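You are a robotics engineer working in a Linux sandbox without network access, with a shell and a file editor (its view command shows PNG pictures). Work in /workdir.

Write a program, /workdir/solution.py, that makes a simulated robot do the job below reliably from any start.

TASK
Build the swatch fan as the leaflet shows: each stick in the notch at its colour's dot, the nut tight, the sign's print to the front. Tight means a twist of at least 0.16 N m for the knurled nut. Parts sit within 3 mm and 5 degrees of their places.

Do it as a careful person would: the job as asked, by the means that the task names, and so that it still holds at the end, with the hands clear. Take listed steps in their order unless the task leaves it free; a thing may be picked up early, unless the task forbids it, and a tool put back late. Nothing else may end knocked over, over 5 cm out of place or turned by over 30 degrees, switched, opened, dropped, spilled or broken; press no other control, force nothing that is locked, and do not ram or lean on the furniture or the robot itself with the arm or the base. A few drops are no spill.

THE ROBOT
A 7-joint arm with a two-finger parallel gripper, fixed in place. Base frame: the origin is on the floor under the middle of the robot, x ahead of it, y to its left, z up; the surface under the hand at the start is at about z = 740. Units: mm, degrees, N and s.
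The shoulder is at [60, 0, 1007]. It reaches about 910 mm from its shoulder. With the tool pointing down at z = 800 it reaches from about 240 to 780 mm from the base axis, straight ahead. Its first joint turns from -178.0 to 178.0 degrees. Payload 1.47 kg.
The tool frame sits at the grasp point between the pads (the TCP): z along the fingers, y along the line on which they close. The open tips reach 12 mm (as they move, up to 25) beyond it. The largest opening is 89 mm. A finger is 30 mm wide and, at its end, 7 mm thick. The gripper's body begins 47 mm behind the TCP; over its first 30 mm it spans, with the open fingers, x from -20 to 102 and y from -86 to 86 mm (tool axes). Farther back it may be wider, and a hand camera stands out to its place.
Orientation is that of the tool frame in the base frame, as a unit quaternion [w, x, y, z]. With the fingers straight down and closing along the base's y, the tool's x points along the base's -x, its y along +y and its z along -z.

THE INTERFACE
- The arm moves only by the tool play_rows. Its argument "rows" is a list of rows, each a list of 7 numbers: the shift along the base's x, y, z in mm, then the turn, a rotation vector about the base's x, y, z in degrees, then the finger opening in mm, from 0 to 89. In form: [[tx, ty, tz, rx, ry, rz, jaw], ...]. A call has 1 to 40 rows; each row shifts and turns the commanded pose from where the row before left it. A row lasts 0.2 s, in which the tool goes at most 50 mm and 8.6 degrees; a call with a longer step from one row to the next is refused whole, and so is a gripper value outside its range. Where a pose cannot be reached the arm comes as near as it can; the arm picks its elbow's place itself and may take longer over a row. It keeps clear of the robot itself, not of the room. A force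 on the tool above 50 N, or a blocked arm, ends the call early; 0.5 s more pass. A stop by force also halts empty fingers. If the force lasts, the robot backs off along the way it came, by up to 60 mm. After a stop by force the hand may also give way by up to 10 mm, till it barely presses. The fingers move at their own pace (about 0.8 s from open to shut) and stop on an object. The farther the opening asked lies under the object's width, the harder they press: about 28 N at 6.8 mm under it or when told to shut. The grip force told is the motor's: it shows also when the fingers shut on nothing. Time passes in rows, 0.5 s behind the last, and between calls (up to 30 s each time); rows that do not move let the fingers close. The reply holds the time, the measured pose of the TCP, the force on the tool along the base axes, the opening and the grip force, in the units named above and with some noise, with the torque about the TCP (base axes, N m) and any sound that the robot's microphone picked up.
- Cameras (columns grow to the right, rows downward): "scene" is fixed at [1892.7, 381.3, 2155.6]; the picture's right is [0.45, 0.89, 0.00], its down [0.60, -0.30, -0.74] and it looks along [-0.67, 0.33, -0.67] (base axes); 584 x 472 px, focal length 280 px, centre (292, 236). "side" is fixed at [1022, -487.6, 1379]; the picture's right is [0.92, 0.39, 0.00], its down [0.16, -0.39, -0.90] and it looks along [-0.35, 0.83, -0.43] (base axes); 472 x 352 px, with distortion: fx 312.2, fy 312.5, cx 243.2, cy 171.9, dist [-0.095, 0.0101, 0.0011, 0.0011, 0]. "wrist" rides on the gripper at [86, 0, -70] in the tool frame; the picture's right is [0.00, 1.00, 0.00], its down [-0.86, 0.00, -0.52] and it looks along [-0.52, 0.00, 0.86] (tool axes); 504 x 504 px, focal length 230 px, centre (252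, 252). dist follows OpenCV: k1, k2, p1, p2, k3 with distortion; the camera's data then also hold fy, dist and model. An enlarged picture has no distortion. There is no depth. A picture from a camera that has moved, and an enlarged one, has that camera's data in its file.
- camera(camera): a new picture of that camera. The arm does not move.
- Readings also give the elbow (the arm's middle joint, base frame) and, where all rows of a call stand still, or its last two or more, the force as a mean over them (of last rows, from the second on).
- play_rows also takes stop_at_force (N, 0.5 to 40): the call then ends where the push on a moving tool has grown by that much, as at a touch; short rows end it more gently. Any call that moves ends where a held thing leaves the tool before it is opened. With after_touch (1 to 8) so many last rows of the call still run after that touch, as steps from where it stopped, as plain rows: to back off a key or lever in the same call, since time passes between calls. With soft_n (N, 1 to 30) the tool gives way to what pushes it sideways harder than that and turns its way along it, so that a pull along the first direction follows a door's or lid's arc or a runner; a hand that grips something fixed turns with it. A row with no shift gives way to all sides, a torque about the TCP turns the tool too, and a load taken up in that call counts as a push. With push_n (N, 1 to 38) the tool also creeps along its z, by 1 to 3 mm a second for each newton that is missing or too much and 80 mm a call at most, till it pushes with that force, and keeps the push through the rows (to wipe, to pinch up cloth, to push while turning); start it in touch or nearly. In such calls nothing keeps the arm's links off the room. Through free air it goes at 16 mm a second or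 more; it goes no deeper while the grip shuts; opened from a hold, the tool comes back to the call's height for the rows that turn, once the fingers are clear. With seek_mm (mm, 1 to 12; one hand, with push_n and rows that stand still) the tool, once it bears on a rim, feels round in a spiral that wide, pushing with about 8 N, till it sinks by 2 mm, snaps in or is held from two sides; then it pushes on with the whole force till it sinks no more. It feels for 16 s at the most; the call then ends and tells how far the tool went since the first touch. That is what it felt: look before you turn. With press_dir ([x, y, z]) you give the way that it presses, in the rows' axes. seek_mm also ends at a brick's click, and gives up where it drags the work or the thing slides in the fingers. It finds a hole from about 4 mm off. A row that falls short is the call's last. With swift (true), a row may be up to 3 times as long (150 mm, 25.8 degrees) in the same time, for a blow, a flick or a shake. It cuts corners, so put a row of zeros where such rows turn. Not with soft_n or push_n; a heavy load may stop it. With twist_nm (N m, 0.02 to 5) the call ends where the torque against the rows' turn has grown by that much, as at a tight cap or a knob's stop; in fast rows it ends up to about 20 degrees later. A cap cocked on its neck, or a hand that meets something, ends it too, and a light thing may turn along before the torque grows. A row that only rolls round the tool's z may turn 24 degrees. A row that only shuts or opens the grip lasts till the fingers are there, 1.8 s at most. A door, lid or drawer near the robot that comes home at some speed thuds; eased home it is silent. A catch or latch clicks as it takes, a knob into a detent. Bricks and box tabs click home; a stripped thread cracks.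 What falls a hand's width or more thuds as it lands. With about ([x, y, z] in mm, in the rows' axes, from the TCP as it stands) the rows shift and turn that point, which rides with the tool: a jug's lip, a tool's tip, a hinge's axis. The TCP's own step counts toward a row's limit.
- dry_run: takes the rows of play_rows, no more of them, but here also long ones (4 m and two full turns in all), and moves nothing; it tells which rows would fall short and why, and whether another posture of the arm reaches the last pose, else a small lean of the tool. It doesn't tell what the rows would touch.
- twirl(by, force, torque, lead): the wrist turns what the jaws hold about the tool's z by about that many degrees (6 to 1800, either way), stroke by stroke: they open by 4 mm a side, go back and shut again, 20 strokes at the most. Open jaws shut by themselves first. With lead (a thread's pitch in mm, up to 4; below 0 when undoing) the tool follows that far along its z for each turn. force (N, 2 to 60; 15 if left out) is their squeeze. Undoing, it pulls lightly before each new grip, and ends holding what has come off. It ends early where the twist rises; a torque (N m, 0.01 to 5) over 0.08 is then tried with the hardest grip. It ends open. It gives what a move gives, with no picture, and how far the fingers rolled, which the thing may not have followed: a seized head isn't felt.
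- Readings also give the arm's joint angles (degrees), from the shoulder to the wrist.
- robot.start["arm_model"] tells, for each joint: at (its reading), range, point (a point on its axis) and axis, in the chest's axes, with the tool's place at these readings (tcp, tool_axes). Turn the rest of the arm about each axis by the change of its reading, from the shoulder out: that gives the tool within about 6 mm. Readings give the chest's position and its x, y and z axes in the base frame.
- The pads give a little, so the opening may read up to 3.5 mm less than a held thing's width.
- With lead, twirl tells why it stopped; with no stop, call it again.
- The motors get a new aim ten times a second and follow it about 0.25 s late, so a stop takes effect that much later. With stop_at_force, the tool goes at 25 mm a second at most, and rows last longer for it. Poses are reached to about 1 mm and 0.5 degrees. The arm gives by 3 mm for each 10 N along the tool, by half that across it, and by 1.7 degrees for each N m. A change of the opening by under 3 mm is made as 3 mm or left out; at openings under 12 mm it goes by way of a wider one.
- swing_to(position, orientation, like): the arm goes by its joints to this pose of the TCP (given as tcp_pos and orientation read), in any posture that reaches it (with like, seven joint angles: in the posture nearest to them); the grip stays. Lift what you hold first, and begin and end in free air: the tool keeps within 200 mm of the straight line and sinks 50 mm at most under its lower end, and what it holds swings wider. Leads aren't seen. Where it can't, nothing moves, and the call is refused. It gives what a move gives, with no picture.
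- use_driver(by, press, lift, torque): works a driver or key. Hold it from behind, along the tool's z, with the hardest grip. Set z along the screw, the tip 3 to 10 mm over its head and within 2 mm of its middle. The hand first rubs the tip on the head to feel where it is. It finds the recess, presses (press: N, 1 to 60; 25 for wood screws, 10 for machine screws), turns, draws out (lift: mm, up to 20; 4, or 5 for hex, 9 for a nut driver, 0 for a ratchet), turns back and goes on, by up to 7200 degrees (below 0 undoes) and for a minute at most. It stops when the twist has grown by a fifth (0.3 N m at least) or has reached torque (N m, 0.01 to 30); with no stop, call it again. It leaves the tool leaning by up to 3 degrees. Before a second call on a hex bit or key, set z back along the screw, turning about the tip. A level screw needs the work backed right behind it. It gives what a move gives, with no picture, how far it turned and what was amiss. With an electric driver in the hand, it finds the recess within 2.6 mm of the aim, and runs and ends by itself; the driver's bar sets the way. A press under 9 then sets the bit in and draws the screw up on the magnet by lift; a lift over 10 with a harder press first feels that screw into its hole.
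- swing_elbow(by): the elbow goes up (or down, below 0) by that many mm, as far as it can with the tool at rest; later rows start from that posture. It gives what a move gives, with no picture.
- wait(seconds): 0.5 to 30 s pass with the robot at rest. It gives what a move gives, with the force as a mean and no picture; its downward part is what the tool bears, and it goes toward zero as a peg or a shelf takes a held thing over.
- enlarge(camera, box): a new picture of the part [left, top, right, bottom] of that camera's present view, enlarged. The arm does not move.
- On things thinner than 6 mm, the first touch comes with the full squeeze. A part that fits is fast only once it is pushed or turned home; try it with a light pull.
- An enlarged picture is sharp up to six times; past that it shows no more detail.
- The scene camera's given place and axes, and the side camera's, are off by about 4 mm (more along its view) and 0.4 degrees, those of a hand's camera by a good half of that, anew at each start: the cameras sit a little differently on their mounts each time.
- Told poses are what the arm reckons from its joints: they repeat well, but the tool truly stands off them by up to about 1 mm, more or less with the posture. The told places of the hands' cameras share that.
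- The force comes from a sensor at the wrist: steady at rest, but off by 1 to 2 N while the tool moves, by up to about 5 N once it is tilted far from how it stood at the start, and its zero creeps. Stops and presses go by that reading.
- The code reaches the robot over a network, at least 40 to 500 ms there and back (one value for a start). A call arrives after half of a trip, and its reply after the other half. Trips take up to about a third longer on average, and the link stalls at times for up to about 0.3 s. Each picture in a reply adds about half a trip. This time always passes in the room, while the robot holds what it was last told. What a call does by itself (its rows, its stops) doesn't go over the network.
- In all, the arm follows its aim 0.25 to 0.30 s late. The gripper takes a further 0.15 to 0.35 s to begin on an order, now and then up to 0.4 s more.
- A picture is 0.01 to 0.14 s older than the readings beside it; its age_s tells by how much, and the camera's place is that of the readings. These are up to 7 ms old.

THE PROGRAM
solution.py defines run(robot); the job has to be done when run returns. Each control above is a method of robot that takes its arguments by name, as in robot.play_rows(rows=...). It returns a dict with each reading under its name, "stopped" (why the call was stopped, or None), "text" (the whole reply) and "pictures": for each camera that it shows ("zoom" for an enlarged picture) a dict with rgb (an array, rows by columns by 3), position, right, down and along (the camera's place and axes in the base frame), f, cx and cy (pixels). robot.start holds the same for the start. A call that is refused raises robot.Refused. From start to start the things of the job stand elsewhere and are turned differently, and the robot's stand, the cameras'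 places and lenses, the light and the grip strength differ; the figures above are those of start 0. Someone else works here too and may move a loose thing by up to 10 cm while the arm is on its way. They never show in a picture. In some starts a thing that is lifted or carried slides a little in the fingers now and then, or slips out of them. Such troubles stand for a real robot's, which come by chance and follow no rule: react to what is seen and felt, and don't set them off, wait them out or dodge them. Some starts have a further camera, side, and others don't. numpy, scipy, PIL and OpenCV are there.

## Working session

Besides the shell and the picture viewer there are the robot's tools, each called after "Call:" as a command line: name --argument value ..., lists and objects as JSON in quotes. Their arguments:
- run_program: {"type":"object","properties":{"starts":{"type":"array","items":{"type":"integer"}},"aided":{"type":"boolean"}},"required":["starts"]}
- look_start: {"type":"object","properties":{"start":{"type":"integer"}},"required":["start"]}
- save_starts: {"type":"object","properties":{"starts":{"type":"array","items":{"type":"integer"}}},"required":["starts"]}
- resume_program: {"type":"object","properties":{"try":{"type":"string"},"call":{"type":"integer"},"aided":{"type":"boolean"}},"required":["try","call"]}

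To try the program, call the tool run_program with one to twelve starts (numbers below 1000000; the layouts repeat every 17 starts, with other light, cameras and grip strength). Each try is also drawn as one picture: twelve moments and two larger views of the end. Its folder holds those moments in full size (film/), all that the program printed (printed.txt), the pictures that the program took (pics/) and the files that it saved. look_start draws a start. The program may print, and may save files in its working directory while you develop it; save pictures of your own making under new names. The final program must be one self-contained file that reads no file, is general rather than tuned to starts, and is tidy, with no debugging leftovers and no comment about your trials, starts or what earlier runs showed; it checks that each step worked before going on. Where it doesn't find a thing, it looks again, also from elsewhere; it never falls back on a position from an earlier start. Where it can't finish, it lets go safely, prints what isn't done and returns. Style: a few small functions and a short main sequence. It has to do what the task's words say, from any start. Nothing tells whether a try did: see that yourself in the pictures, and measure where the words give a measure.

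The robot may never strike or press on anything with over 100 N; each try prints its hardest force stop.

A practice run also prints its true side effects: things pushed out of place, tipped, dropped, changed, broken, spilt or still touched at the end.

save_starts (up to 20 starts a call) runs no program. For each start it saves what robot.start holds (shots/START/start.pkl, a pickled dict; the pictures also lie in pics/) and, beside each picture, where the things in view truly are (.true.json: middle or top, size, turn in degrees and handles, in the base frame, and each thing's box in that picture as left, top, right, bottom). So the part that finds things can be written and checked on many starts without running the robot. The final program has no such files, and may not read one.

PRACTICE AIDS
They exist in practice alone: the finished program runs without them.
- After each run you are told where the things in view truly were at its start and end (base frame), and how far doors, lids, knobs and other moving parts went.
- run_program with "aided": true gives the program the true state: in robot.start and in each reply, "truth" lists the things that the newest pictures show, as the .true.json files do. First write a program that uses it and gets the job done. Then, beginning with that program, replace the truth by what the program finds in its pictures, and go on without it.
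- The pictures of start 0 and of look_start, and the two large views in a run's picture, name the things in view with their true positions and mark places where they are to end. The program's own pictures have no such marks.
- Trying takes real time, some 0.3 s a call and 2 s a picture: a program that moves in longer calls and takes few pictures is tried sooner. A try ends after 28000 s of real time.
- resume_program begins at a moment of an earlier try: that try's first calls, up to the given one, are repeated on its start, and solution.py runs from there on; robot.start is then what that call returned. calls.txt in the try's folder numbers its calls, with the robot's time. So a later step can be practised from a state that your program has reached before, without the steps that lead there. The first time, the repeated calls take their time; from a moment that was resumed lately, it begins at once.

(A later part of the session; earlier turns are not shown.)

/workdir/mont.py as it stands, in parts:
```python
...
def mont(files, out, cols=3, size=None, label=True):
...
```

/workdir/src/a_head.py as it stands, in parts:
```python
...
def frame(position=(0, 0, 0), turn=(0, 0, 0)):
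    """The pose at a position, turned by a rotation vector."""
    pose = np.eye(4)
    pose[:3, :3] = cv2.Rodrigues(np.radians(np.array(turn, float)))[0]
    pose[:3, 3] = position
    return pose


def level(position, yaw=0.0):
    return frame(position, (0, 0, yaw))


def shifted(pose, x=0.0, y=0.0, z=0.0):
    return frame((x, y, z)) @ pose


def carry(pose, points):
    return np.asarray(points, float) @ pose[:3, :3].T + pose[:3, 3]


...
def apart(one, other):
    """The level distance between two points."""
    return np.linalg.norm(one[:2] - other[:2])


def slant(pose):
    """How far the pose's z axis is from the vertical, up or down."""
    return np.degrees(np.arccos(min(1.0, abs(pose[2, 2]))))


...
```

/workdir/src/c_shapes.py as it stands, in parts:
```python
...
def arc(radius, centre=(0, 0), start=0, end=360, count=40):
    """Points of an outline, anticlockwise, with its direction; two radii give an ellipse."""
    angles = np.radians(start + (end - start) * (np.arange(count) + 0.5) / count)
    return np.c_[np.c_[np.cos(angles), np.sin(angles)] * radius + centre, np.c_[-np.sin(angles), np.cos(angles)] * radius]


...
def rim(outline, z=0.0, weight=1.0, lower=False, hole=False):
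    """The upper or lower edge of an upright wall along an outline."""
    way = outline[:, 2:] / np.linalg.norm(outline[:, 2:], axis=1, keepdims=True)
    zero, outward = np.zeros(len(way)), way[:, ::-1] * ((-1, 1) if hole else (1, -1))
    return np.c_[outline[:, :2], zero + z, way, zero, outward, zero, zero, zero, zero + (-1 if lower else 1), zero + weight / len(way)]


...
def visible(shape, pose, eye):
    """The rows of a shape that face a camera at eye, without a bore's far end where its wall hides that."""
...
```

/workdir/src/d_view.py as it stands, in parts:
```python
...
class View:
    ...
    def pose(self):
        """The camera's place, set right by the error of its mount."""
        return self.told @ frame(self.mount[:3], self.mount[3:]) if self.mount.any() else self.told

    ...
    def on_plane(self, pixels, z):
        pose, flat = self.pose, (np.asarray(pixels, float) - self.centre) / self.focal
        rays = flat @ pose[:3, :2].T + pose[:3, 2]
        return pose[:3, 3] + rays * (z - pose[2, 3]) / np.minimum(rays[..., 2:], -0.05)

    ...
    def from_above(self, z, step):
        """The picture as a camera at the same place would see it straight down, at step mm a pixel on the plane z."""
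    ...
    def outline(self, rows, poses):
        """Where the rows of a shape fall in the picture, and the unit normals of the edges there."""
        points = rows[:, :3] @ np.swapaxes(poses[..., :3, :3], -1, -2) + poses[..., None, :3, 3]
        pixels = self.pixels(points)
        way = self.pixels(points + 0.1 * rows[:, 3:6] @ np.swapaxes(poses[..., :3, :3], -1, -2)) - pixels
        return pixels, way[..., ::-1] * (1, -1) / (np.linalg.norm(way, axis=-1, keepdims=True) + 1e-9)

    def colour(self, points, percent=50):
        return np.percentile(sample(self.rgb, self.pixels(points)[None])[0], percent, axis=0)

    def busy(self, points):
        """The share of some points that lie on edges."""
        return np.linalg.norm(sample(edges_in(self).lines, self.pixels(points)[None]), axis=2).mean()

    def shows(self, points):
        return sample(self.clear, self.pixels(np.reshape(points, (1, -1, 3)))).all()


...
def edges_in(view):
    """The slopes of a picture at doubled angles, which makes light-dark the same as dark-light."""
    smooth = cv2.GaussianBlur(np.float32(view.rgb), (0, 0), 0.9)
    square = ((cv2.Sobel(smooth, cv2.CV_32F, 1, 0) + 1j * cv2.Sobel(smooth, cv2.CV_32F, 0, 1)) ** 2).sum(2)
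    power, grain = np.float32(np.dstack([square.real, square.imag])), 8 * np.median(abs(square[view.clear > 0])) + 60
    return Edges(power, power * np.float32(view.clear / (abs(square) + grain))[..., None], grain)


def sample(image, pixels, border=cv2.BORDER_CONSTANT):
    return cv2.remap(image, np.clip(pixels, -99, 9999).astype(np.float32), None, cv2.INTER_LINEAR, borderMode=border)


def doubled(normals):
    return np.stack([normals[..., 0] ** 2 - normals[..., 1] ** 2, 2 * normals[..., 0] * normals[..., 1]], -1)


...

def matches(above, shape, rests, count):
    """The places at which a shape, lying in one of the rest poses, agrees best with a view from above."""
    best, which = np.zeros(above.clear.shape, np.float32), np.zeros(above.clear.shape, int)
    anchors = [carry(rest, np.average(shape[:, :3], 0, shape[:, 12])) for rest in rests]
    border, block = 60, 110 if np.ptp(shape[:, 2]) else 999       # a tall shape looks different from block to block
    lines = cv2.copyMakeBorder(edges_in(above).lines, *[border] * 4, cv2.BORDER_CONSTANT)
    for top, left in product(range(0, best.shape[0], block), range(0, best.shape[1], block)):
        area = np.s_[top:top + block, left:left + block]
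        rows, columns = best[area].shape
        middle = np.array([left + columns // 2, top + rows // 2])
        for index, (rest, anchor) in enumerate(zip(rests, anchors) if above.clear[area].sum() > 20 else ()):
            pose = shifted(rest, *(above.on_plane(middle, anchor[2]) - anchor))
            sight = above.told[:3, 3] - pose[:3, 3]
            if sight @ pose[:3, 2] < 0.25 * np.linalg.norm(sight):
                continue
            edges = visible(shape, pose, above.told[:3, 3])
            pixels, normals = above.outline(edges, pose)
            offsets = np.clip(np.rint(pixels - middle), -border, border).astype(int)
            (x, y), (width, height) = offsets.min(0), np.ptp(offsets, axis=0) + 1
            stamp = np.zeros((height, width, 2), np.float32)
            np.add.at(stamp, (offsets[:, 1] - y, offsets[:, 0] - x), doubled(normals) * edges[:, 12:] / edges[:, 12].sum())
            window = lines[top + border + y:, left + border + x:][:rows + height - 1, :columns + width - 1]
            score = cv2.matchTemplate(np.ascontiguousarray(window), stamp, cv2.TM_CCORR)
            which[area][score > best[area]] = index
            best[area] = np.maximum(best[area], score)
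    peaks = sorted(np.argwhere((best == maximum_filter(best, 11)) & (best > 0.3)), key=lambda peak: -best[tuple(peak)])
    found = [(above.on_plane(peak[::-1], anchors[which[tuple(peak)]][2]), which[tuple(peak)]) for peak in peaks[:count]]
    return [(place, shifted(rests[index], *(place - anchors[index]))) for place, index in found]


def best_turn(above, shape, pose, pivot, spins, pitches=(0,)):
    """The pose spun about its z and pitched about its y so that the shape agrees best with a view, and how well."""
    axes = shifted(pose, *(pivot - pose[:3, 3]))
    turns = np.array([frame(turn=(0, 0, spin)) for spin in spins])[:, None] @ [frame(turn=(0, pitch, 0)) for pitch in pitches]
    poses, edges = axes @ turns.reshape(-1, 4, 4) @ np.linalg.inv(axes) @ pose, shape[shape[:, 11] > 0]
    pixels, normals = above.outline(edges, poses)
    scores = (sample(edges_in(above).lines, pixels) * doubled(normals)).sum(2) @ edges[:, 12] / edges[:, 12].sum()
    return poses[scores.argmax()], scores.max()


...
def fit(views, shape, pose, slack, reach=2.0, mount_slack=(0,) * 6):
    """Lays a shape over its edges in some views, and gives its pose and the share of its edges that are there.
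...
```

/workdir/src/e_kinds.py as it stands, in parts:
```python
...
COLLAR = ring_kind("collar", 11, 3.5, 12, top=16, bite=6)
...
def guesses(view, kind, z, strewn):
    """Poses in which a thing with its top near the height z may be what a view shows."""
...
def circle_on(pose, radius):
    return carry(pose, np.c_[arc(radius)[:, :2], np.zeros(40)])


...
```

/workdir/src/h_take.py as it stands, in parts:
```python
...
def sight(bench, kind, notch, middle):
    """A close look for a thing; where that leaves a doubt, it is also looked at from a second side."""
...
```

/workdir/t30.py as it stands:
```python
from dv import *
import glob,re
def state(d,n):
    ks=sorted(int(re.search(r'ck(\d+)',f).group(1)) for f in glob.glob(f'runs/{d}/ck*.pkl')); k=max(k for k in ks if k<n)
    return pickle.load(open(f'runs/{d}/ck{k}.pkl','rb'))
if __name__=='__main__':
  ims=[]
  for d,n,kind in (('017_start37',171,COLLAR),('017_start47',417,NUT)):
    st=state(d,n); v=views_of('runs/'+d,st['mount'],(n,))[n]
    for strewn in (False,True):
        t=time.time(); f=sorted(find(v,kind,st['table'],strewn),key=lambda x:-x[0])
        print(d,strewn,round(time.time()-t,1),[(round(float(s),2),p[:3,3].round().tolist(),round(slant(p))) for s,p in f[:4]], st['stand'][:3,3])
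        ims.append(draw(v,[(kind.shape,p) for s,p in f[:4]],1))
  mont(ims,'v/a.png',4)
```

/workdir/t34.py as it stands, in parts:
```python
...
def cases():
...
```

View /workdir/v/a.png

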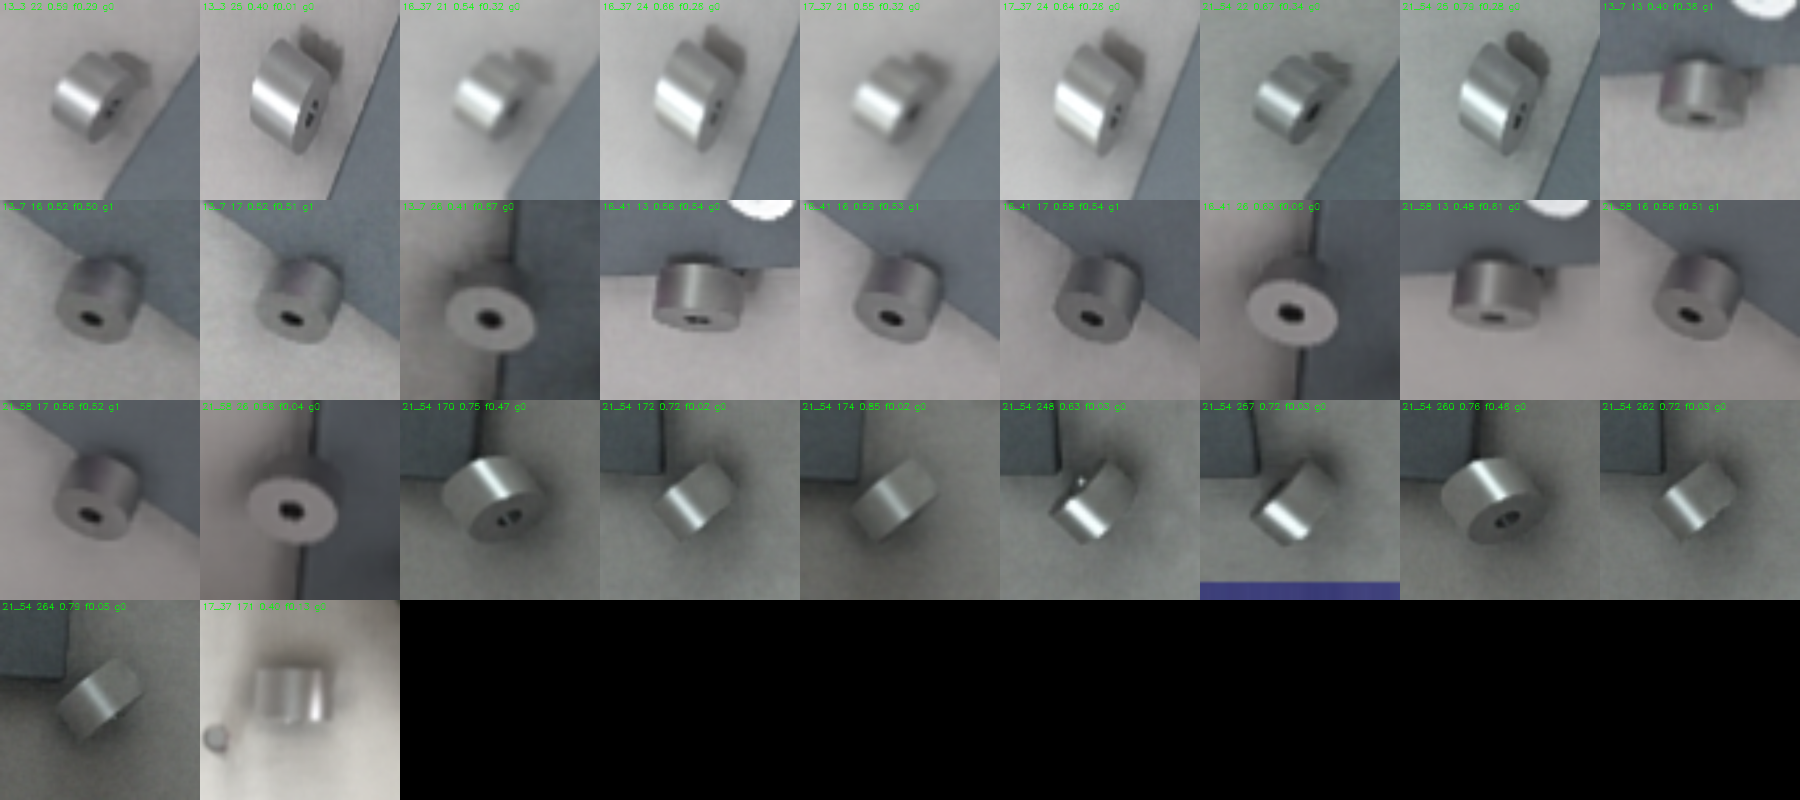

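```bash
cd /workdir && cat > t35.py <<'E'
from t34 import *
import dv
src=open('src/d_view.py').read(); a=src.index('def matches'); b=src.index('def best_turn')
exec(src[a:b].replace('< 0.25 * np.linalg.norm(sight)','< -0.1 * np.linalg.norm(sight)'),dv.__dict__)
def agreement(view,edges,poses):
    pixels,normals=view.outline(edges,poses)
    return (sample(edges_in(view).lines,pixels)*doubled(normals)).sum(2)@edges[:,12]/edges[:,12].sum()
TIPPED=[frame(turn=(0,0,yaw))@frame(turn=(0,tilt,0)) for tilt in (22,45,67,90) for yaw in range(0,360,20)]
def joint(views,kind,pose):
    mid=carry(pose,kind.middle); sight=views[0].pose[:3,3]-mid
    best=(-1,None)
    for rest in [pose]+[shifted(r,*mid)@frame(-np.array(kind.middle)) for r in TIPPED]:
        poses=np.array([rest]*17); poses[:,:3,3]+=np.outer(np.arange(-16,17,2),sight/sight[2])
        s=sum(agreement(v,visible(kind.shape,rest,v.pose[:3,3]),poses) for v in views)
        if s.max()>best[0]: best=(s.max(),poses[s.argmax()])
    return fit(views,kind.shape,best[1],(4,4,4,10,10,0))
for d,mid,st,vs in cases():
    t=time.time(); out=[]
    for v in vs:
        for top in (13,):
            for g in guesses(v,COLLAR,st['table']+top,True):
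                p,s=fit([v],COLLAR.shape,g,(4,4,4,10,10,0))
                if s<0.45 or np.linalg.norm(p[:2,3])<240: continue
                mates=[o for o in vs if np.linalg.norm((o.told-v.told)[:3,3])>80 and o.shows(circle_on(p,12))]
                q,j=joint([v]+mates,COLLAR,p)
                out.append((j,s,len(mates),carry(q,COLLAR.middle),slant(q),np.linalg.norm(carry(q,COLLAR.middle)-mid)<12))
    out.sort(key=lambda x:-x[0]); f=lambda o:f'{o[0]:.2f}/{o[1]:.2f} m{o[2]} z{o[3][2]:.0f} t{o[4]:.0f}'
    print(d,len(vs),len(out),round(time.time()-t),'TRUE',[f(o) for o in out if o[5]][:2],'FALSE',[f(o) for o in out if not o[5] and o[2]][:3],'single',[f(o) for o in out if not o[5] and not o[2]][:2],flush=True)
E
timeout 560 python t35.py
```

```text
013_start3 16 157 66 TRUE [] FALSE ['0.53/0.60 m1 z754 t41', '0.48/0.57 m1 z751 t80', '0.46/0.47 m1 z760 t46'] single ['0.88/0.80 m0 z751 t74', '0.84/0.63 m0 z761 t73']
016_start37 16 151 66 TRUE [] FALSE ['0.58/0.73 m4 z758 t87', '0.55/0.81 m1 z741 t74', '0.54/0.59 m4 z756 t87'] single ['0.84/0.69 m0 z754 t74', '0.81/0.80 m0 z738 t90']
017_start37 16 153 66 TRUE [] FALSE ['0.55/0.50 m1 z765 t66', '0.54/0.77 m1 z764 t72', '0.54/0.57 m1 z756 t10'] single ['0.90/0.73 m0 z742 t74', '0.88/0.72 m0 z744 t74']
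021_start54 16 159 67 TRUE [] FALSE ['0.57/0.64 m1 z756 t73', '0.56/0.72 m2 z763 t47', '0.56/0.80 m2 z755 t88'] single ['0.85/0.69 m0 z756 t73', '0.84/0.70 m0 z750 t74']
013_start7 16 168 70 TRUE ['0.62/0.83 m3 z750 t37'] FALSE ['0.55/0.69 m1 z767 t86', '0.55/0.66 m1 z748 t55', '0.53/0.81 m2 z759 t47'] single ['0.91/0.86 m0 z742 t70', '0.88/0.76 m0 z732 t69']
016_start41 16 169 70 TRUE ['0.83/0.88 m3 z751 t37', '0.80/0.89 m2 z751 t37'] FALSE ['0.57/0.75 m3 z740 t90', '0.57/0.71 m1 z763 t87', '0.57/0.73 m4 z743 t83'] single ['0.98/0.98 m0 z759 t68', '0.87/0.71 m0 z735 t73']
021_start58 16 161 69 TRUE ['0.83/0.87 m3 z751 t37', '0.80/0.87 m2 z751 t37'] FALSE ['0.56/0.67 m3 z756 t18', '0.54/0.58 m1 z771 t86', '0.53/0.65 m2 z758 t44'] single ['0.91/0.75 m0 z734 t68', '0.90/0.91 m0 z760 t68']
021_start54 3 31 11 TRUE [] FALSE ['0.51/0.60 m2 z754 t15', '0.48/0.67 m2 z751 t71', '0.47/0.52 m2 z753 t18'] single []
021_start54 5 56 21 TRUE [] FALSE ['0.55/0.60 m3 z769 t90', '0.47/0.58 m4 z755 t12', '0.47/0.60 m3 z755 t11'] single ['0.82/0.71 m0 z758 t69', '0.81/0.67 m0 z766 t69']
017_start37 1 6 3 TRUE [] FALSE [] single ['0.79/0.74 m0 z764 t90', '0.72/0.76 m0 z754 t87']
017_start39 0 0 0 TRUE [] FALSE [] single []
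```

```bash
cd /workdir && cat > t36.py <<'E'
from t34 import *
import dv,sys
K=float(sys.argv[1]); FACE=sys.argv[2]
src=open('src/d_view.py').read(); a=src.index('def matches'); b=src.index('def best_turn')
s=src[a:b].replace('< 0.25 * np.linalg.norm(sight)',f'< {FACE} * np.linalg.norm(sight)').replace("    peaks = sorted","    best -= K * cv2.filter2D(np.linalg.norm(edges_in(above).lines, axis=2)+0.3*(1-above.clear), -1, RING)\n    peaks = sorted").replace('best > 0.3','best > 0.05')
r=np.hypot(*np.mgrid[-26:27,-26:27]); dv.RING=np.float32((r>16)&(r<25)); dv.RING/=dv.RING.sum(); dv.K=K
exec(s,dv.__dict__)
def around(v,p):
    c=frame(carry(p,COLLAR.middle)); return np.mean([v.busy(circle_on(c,r)) for r in (17,20,23)])
for d,mid,st,vs in cases():
    t=time.time(); out=[]
    for v in vs:
        for top in (13,):
            for k,g in enumerate(guesses(v,COLLAR,st['table']+top,True)):
                p,s=fit([v],COLLAR.shape,g,(4,4,4,10,10,0))
                m=carry(p,COLLAR.middle)
                if np.linalg.norm(p[:2,3])<240 or np.linalg.norm(p[:2,3]-(60,0))>850: continue
                col=v.colour(circle_on(frame(m),5)); sat=np.ptp(col)/col.mean()
                b=around(v,p)
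                out.append((s-K*b,s,b,m,slant(p),apart(v.on_plane(v.pixels(m),mid[2]),mid)<9,k,sat,v.n))
    out.sort(key=lambda x:-x[0]); f=lambda o:f'{o[0]:.2f}={o[1]:.2f}-{o[2]:.2f} k{o[6]} t{o[4]:.0f} s{o[7]:.2f}'
    if out: print(d,'TRUE',[f(o) for o in out if o[5]][:3],'\n      FALSE',[f(o)+str(o[3][:2].round().astype(int)) for o in out if not o[5]][:3],flush=True)
E
(timeout 560 python t36.py 1.0 -0.1 > o1.txt &  timeout 560 python t36.py 1.0 0.15 > o2.txt; wait); cat o1.txt; echo; cat o2.txt
```

```text
013_start3 TRUE [] 
      FALSE ['0.74=0.79-0.05 k10 t90 s0.58[ 621 -264]', '0.58=0.75-0.17 k0 t90 s0.03[ 55 323]', '0.58=0.68-0.10 k10 t87 s0.05[553 518]']
016_start37 TRUE [] 
      FALSE ['0.66=0.72-0.06 k4 t90 s0.59[ 622 -266]', '0.56=0.67-0.11 k3 t70 s0.04[319 373]', '0.55=0.82-0.27 k4 t90 s0.26[227 555]']
017_start37 TRUE [] 
      FALSE ['0.71=0.78-0.07 k8 t90 s0.59[ 621 -265]', '0.56=0.74-0.18 k9 t83 s0.57[ 364 -171]', '0.55=0.83-0.28 k6 t89 s0.27[227 553]']
021_start54 TRUE [] 
      FALSE ['0.58=0.77-0.19 k5 t90 s0.14[ 248 -136]', '0.58=0.73-0.14 k4 t72 s0.03[312 337]', '0.57=0.67-0.11 k11 t70 s0.04[320 373]']
013_start7 TRUE [] 
      FALSE ['0.69=0.99-0.30 k11 t84 s0.61[ 492 -353]', '0.57=0.80-0.22 k1 t73 s0.03[826 319]', '0.56=0.78-0.22 k4 t90 s0.48[ 220 -217]']
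016_start41 TRUE ['0.53=0.89-0.36 k11 t38 s0.01'] 
      FALSE ['0.57=0.73-0.16 k8 t87 s0.06[156 180]', '0.54=0.65-0.11 k4 t88 s0.03[730  40]', '0.54=0.64-0.11 k5 t88 s0.04[717  39]']
021_start58 TRUE ['0.44=0.87-0.43 k11 t38 s0.03'] 
      FALSE ['0.67=0.74-0.08 k9 t22 s0.01[389 173]', '0.60=0.82-0.22 k1 t73 s0.05[827 322]', '0.57=0.76-0.19 k10 t89 s0.29[114 282]']
021_start54 TRUE [] 
      FALSE ['0.54=0.69-0.15 k1 t88 s0.03[298 335]', '0.52=0.67-0.15 k5 t62 s0.06[462 215]', '0.52=0.59-0.07 k0 t18 s0.05[224 406]']
021_start54 TRUE [] 
      FALSE ['0.55=0.73-0.17 k4 t89 s0.04[409 305]', '0.55=0.70-0.15 k9 t64 s0.16[181 411]', '0.55=0.68-0.13 k3 t80 s0.03[325 378]']
017_start37 TRUE [] 
      FALSE ['0.43=0.62-0.19 k6 t78 s0.04[416 196]', '0.39=0.52-0.14 k2 t80 s0.02[212 409]', '0.36=0.56-0.20 k9 t58 s0.08[381  66]']

013_start3 TRUE [] 
      FALSE ['0.49=0.59-0.10 k9 t88 s0.02[411 320]', '0.47=0.55-0.08 k0 t19 s0.02[225 404]', '0.47=0.57-0.10 k1 t83 s0.04[212 408]']
016_start37 TRUE [] 
      FALSE ['0.51=0.74-0.23 k7 t3 s0.06[582 142]', '0.46=0.57-0.10 k9 t54 s0.04[906 -16]', '0.44=0.66-0.21 k9 t73 s0.01[-55 494]']
017_start37 TRUE [] 
      FALSE ['0.45=0.76-0.31 k5 t89 s0.57[-193  800]', '0.44=0.56-0.11 k1 t54 s0.04[879 -41]', '0.44=0.55-0.11 k4 t70 s0.05[319 374]']
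021_start54 TRUE [] 
      FALSE ['0.48=0.73-0.24 k7 t4 s0.06[582 137]', '0.48=0.74-0.27 k6 t89 s0.54[-188  800]', '0.47=0.63-0.16 k8 t84 s0.04[731 415]']
013_start7 TRUE ['0.54=0.83-0.29 k4 t37 s0.01', '0.54=0.81-0.28 k9 t38 s0.01'] 
      FALSE ['0.56=0.69-0.12 k11 t71 s0.12[ 364 -448]', '0.53=0.74-0.21 k9 t72 s0.12[351 376]', '0.53=0.69-0.16 k9 t81 s0.02[ 576 -110]']
016_start41 TRUE ['0.57=0.87-0.31 k6 t38 s0.01', '0.53=0.89-0.36 k4 t38 s0.01'] 
      FALSE ['0.50=0.67-0.17 k4 t21 s0.06[ 432 -212]', '0.49=0.87-0.38 k1 t74 s0.02[347 197]', '0.49=0.73-0.24 k4 t90 s0.49[ 216 -214]']
021_start58 TRUE ['0.50=0.88-0.38 k8 t37 s0.03', '0.44=0.87-0.43 k5 t38 s0.03', '0.41=0.86-0.44 k6 t73 s0.04'] 
      FALSE ['0.67=0.74-0.08 k4 t22 s0.01[389 173]', '0.50=0.59-0.09 k0 t21 s0.01[389 173]', '0.49=0.67-0.18 k4 t21 s0.07[ 433 -212]']
021_start54 TRUE [] 
      FALSE ['0.53=0.70-0.16 k7 t84 s0.03[280 156]', '0.52=0.69-0.17 k5 t88 s0.03[414 197]', '0.52=0.59-0.07 k0 t18 s0.05[224 406]']
021_start54 TRUE [] 
      FALSE ['0.54=0.73-0.19 k9 t65 s0.05[447 202]', '0.52=0.67-0.15 k11 t88 s0.03[308 324]', '0.50=0.65-0.15 k0 t10 s0.08[218 404]']
017_start37 TRUE [] 
      FALSE ['0.43=0.62-0.19 k4 t78 s0.04[416 196]', '0.42=0.62-0.19 k11 t78 s0.04[410 203]', '0.41=0.58-0.18 k10 t78 s0.04[296 336]']
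```

```bash
cd /workdir && cat > t37.py <<'E'
from t34 import *
ims=[]
for d,mid,st,vs in [c for i,c in enumerate(cases()) if i in (1,3,7,9)]:
    for v in vs:
        if v.shows(circle_on(frame(mid),14)):
            above=v.from_above(st['table']+13,1.0); L=edges_in(above).lines
            c=above.pixels(mid); crop=lambda im:cv2.resize(cv2.getRectSubPix(np.float32(im),(70,70),(float(c[0]),float(c[1]))),(210,210),interpolation=cv2.INTER_NEAREST)
            ang=(np.degrees(np.arctan2(L[...,1],L[...,0]))%360/2); mag=np.linalg.norm(L,axis=2)
            hsv=cv2.cvtColor(np.uint8(np.dstack([ang,np.full_like(ang,255),mag*255])),cv2.COLOR_HSV2BGR)
            rests=[level(mid,yaw)@frame(turn=(0,90,0))@frame((0,0,6)) for yaw in range(0,360,15)]
            rests=[r for r in rests if (v.pose[:3,3]-r[:3,3])@r[:3,2]>-20]
            p,s=max((fit([v],COLLAR.shape,r,(4,4,4,10,10,0)) for r in rests),key=lambda r:r[1])
            e=visible(COLLAR.shape,p,v.pose[:3,3]); px,nn=above.outline(e,p); sc=(sample(L,px[None])[0]*doubled(nn)).sum(1)
            rad=np.linalg.norm(e[:,:2],axis=1); fl=np.all(e[:,6:9]==e[:,9:12],axis=1)
            print(d,v.n,round(s,2),'tmpl',round(sc@e[:,12]/e[:,12].sum(),2),[(nm,round(e[m,12].sum(),2),round(float(sc[m].mean()),2)) for nm,m in (('bore',rad<5),('face',(rad>5)&(e[:,2]==0)),('back',(rad>5)&(e[:,2]==-12)),('flank',fl)) if m.any()],round(edges_in(above).grain))
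            ims.append(np.vstack([np.uint8(crop(above.rgb[:,:,::-1])),np.uint8(crop(hsv))]))
mont(ims,'v/a.png',8)
E
python t37.py | sed 's/np.float64//g'
```

```text
016_start37 21 0.52 tmpl 0.46 [('bore', (1.0), 0.47), ('face', (1.0), 0.51), ('back', (0.23), 0.36), ('flank', (0.21), 0.29)] 1080
016_start37 24 0.6 tmpl 0.46 [('bore', (1.0), 0.45), ('face', (1.0), 0.49), ('back', (0.23), 0.47), ('flank', (0.21), 0.39)] 1132
021_start54 22 0.58 tmpl 0.5 [('bore', (1.0), 0.43), ('face', (1.0), 0.58), ('back', (0.23), 0.38), ('flank', (0.21), 0.56)] 1233
021_start54 25 0.74 tmpl 0.47 [('bore', (1.0), 0.47), ('face', (1.0), 0.43), ('back', (0.23), 0.53), ('flank', (0.21), 0.56)] 1347
021_start54 170 0.74 tmpl 0.6 [('bore', (1.0), 0.68), ('face', (1.0), 0.51), ('back', (0.23), 0.76), ('flank', (0.21), 0.48)] 1435
021_start54 172 0.72 tmpl 0.42 [('face', (0.46), 0.3), ('back', (0.23), 0.33), ('flank', (0.21), 0.78)] 1556
021_start54 174 0.85 tmpl 0.7 [('bore', (0.47), 0.83), ('face', (0.46), 0.58), ('back', (0.23), 0.68), ('flank', (0.11), 0.68)] 1451
017_start37 171 0.4 tmpl 0.03 [('bore', (1.0), -0.22), ('face', (1.0), 0.14), ('back', (0.23), 0.28), ('flank', (0.11), 0.72)] 1207
```

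View /workdir/v/a.png

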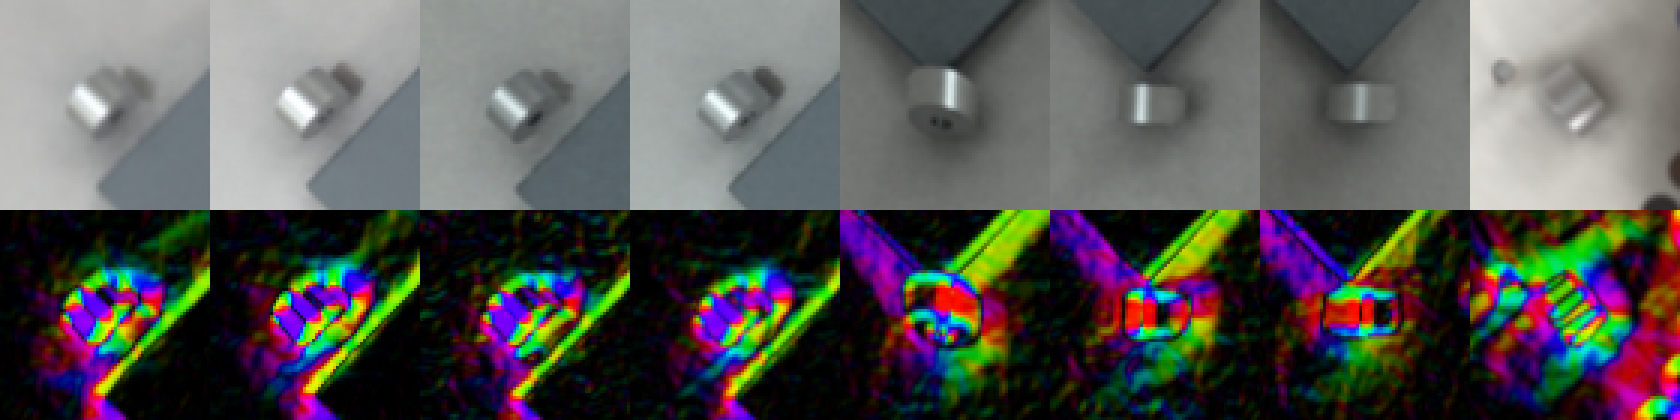

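```bash
cd /workdir && cat > t38.py <<'E'
from t34 import *
import dv,sys
W=float(sys.argv[1]); FACE=sys.argv[2]; BORE=float(sys.argv[3])
src=open('src/d_view.py').read(); a=src.index('def matches'); b=src.index('def best_turn')
exec(src[a:b].replace('< 0.25 * np.linalg.norm(sight)',f'< {FACE} * np.linalg.norm(sight)'),dv.__dict__)
sheen=np.vstack([rim(arc(11,count=56),-12*sh,W/4) for sh in (0.2,0.4,0.6,0.8)]); sheen[:,3:6]=(0,0,1); sheen[:,9:12]=0
sh=COLLAR.shape.copy(); sh[np.linalg.norm(sh[:,:2],axis=1)<5,12]*=BORE
MARK=np.vstack([sh,sheen])
def agree(v,p):
    e=visible(MARK,p,v.pose[:3,3]); px,nn=v.outline(e,p); return (sample(edges_in(v).lines,px[None])[0]*doubled(nn)).sum(1)@e[:,12]/e[:,12].sum()
for d,mid,st,vs in cases():
    out=[]
    for v in vs:
        z=st['table']+(13 if mid[2]<760 else 13); above=v.from_above(z,1.0)
        rests=[level((0,0,z),yaw)@frame(turn=(0,tilt,0)) for tilt in (25,45,67,90) for yaw in range(0,360,20)]
        for k,(pl,g) in enumerate(dv.matches(above,MARK,rests,8)):
                p,s=fit([v],COLLAR.shape,g,(4,4,4,10,10,0))
                m=carry(p,COLLAR.middle)
                if np.linalg.norm(p[:2,3])<240 or np.linalg.norm(p[:2,3]-(60,0))>850: continue
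                col=v.colour(circle_on(frame(m),5)); sat=np.ptp(col)/col.mean()
                out.append((agree(above,g),s,agree(above,p),m,slant(p),apart(v.on_plane(v.pixels(m),mid[2]),mid)<9,k,sat,v.n))
    out.sort(key=lambda x:-x[0]); f=lambda o:f'{o[0]:.2f},{o[2]:.2f},{o[1]:.2f} k{o[6]} t{o[4]:.0f} s{o[7]:.2f}'
    if out: print(d,'TRUE',[f(o) for o in out if o[5]][:3],'\n      FALSE',[f(o)+str(o[3][:2].round().astype(int)) for o in out if not o[5] and o[7]<0.15][:3],flush=True)
E
(timeout 560 python t38.py 2.0 -0.1 0.3 > o1.txt &  timeout 560 python t38.py 3.0 -0.1 0.6 > o2.txt; wait); cat o1.txt; echo; cat o2.txt
```

```text
013_start3 TRUE ['0.56,0.56,0.76 k2 t89 s0.01', '0.48,0.56,0.50 k5 t87 s0.01'] 
      FALSE ['0.72,0.70,0.20 k0 t25 s0.07[634  85]', '0.64,0.69,0.20 k6 t20 s0.08[251 446]', '0.63,0.53,0.47 k2 t37 s0.05[120 576]']
016_start37 TRUE ['0.53,0.52,0.62 k4 t88 s0.03'] 
      FALSE ['0.79,0.50,0.36 k2 t21 s0.07[636  83]', '0.73,0.41,0.45 k2 t20 s0.00[119 574]', '0.70,0.57,0.38 k3 t19 s0.10[250 446]']
017_start37 TRUE ['0.54,0.50,0.55 k4 t87 s0.01'] 
      FALSE ['0.78,0.71,0.41 k0 t24 s0.08[634  83]', '0.72,0.42,0.44 k3 t21 s0.01[119 573]', '0.69,0.44,0.44 k5 t29 s0.04[150 544]']
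021_start54 TRUE ['0.52,0.55,0.61 k5 t89 s0.06', '0.52,0.53,0.75 k3 t89 s0.05'] 
      FALSE ['0.70,0.66,0.33 k0 t25 s0.05[636  85]', '0.63,0.46,0.53 k2 t41 s0.04[151 544]', '0.63,0.29,0.28 k0 t32 s0.06[632  85]']
013_start7 TRUE ['0.51,0.58,0.81 k7 t38 s0.01', '0.48,0.58,0.83 k3 t37 s0.01', '0.48,0.43,0.84 k1 t36 s0.00'] 
      FALSE ['0.64,0.56,0.55 k0 t46 s0.06[ 373 -258]', '0.62,0.39,0.36 k5 t28 s0.00[469  52]', '0.60,0.51,0.19 k2 t27 s0.02[ 379 -243]']
016_start41 TRUE ['0.59,0.66,0.87 k0 t38 s0.01', '0.58,0.66,0.89 k0 t38 s0.01', '0.49,0.51,0.86 k2 t36 s0.02'] 
      FALSE ['0.71,0.16,0.56 k0 t45 s0.05[ 374 -258]', '0.62,0.29,0.33 k3 t31 s0.01[ 379 -241]', '0.60,0.56,0.50 k0 t31 s0.12[ 425 -349]']
021_start58 TRUE ['0.56,0.64,0.87 k6 t38 s0.03', '0.54,0.64,0.87 k0 t38 s0.03', '0.52,0.50,0.86 k1 t73 s0.04'] 
      FALSE ['0.66,0.35,0.46 k0 t44 s0.07[ 376 -256]', '0.63,0.60,0.18 k0 t24 s0.09[ 417 -442]', '0.62,0.55,0.55 k3 t36 s0.13[ 426 -350]']
021_start54 TRUE [] 
      FALSE ['0.55,0.49,0.35 k4 t47 s0.04[567 326]', '0.55,0.49,0.44 k1 t35 s0.06[280 420]', '0.50,0.43,0.45 k5 t76 s0.03[491 409]']
021_start54 TRUE [] 
      FALSE ['0.56,0.04,0.34 k6 t52 s0.04[570 324]', '0.55,0.47,0.45 k0 t35 s0.06[280 420]', '0.50,0.48,0.19 k0 t25 s0.05[239 449]']
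017_start37 TRUE ['0.45,0.44,0.39 k5 t55 s0.05'] 
      FALSE ['0.49,0.49,0.37 k1 t24 s0.04[396 244]', '0.49,0.37,0.26 k6 t32 s0.05[347 310]', '0.39,0.22,0.20 k2 t19 s0.13[517 327]']

013_start3 TRUE ['0.57,0.57,0.77 k3 t89 s0.01', '0.47,0.56,0.49 k4 t87 s0.01'] 
      FALSE ['0.74,0.06,0.25 k1 t20 s0.08[634  85]', '0.64,0.55,0.44 k2 t37 s0.05[120 576]', '0.64,0.69,0.18 k6 t20 s0.08[251 446]']
016_start37 TRUE ['0.53,0.52,0.61 k3 t88 s0.03'] 
      FALSE ['0.81,0.46,0.36 k2 t21 s0.07[636  83]', '0.73,0.41,0.46 k3 t20 s0.00[119 574]', '0.67,0.65,0.44 k1 t16 s0.05[185 509]']
017_start37 TRUE ['0.54,0.50,0.55 k4 t87 s0.01'] 
      FALSE ['0.80,0.72,0.41 k0 t24 s0.08[634  83]', '0.72,0.41,0.47 k3 t21 s0.01[119 573]', '0.67,0.56,0.39 k0 t18 s0.05[184 508]']
021_start54 TRUE ['0.53,0.53,0.74 k4 t89 s0.05', '0.51,0.54,0.61 k4 t89 s0.06', '0.47,0.46,0.40 k7 t74 s0.04'] 
      FALSE ['0.71,0.66,0.35 k0 t26 s0.05[636  85]', '0.63,0.29,0.27 k0 t31 s0.06[632  85]', '0.61,0.59,0.77 k4 t90 s0.04[505 366]']
013_start7 TRUE ['0.53,0.59,0.81 k7 t38 s0.01', '0.49,0.58,0.83 k4 t37 s0.01', '0.49,0.45,0.56 k6 t21 s0.01'] 
      FALSE ['0.61,0.28,0.44 k0 t31 s0.05[ 416 -443]', '0.61,0.38,0.56 k0 t45 s0.06[ 373 -258]', '0.59,0.45,0.55 k2 t36 s0.07[ 430 -254]']
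016_start41 TRUE ['0.60,0.67,0.87 k0 t38 s0.01', '0.59,0.67,0.89 k0 t38 s0.01', '0.43,0.57,0.60 k3 t37 s0.01'] 
      FALSE ['0.69,0.49,0.28 k0 t48 s0.04[ 375 -258]', '0.60,0.18,0.31 k5 t36 s0.00[ 379 -240]', '0.60,0.51,0.74 k0 t84 s0.03[477  49]']
021_start58 TRUE ['0.56,0.65,0.87 k3 t37 s0.02', '0.54,0.65,0.87 k0 t38 s0.03', '0.50,0.50,0.86 k0 t73 s0.04'] 
      FALSE ['0.64,0.70,0.22 k0 t21 s0.09[ 417 -442]', '0.62,0.36,0.46 k0 t44 s0.07[ 376 -256]', '0.61,0.56,0.55 k3 t36 s0.13[ 426 -350]']
021_start54 TRUE [] 
      FALSE ['0.53,0.54,0.31 k2 t83 s0.04[379 397]', '0.52,0.34,0.33 k1 t48 s0.04[567 326]', '0.48,0.30,0.56 k1 t25 s0.06[281 418]']
021_start54 TRUE [] 
      FALSE ['0.55,0.48,0.54 k1 t18 s0.05[275 417]', '0.52,0.56,0.19 k0 t26 s0.05[239 449]', '0.52,0.08,0.35 k4 t52 s0.04[571 324]']
017_start37 TRUE ['0.46,0.44,0.40 k2 t55 s0.05'] 
      FALSE ['0.52,0.52,0.36 k1 t24 s0.03[396 244]', '0.50,0.48,0.59 k6 t70 s0.03[465 405]', '0.49,0.36,0.26 k5 t32 s0.05[347 310]']
```

```bash
cd /workdir && ls && wc -l src/*.py && cat build.sh
```

```text
__pycache__
build.sh
colours.pkl
devhead.py
dv.py
fix4.npy
hands.py
ld.py
lg.sh
m1.py
m2.py
m3.py
mains
mkres.py
mont.py
mosaic.py
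o1.txt
o2.txt
pics
runs
runsinfo.py
shots
solution.py
src
src_old1
src_old2
src_old3
start0
stats.py
sub.py
summ.py
t1.py
t10.py
t11.py
t12.py
t13.py
t14.py
t15.py
t16.py
t17.py
t18.py
t19.py
t2.py
t20.py
t21.py
t22.py
t23.py
t24.py
t25.py
t26.py
t27.py
t28.py
t29.py
t3.py
t30.py
t31.py
t32.py
t33.py
t34.py
t35.py
t36.py
t37.py
t38.py
t4.py
t5.py
t6.py
t7.py
t8.py
t9.py
v
vis.py
   76 src/a_head.py
  126 src/b_arm.py
   81 src/c_shapes.py
  197 src/d_view.py
   97 src/e_kinds.py
  111 src/f_bench.py
   97 src/g_stand.py
  258 src/h_take.py
  150 src/i_mount.py
   44 src/j_run.py
   55 src/rec.py
    9 src/z_main.py
 1301 total
#!/bin/sh
# usage: build.sh main.py  (dev build with the recorder) | build.sh final
cd /workdir
if [ "$1" = final ]; then cat src/[a-y]_*.py src/z_main.py | grep -v '#DEV' > solution.py
else cat src/[a-y]_*.py src/rec.py $1 > solution.py; fi
python3 -m py_compile solution.py && wc -l solution.py
```

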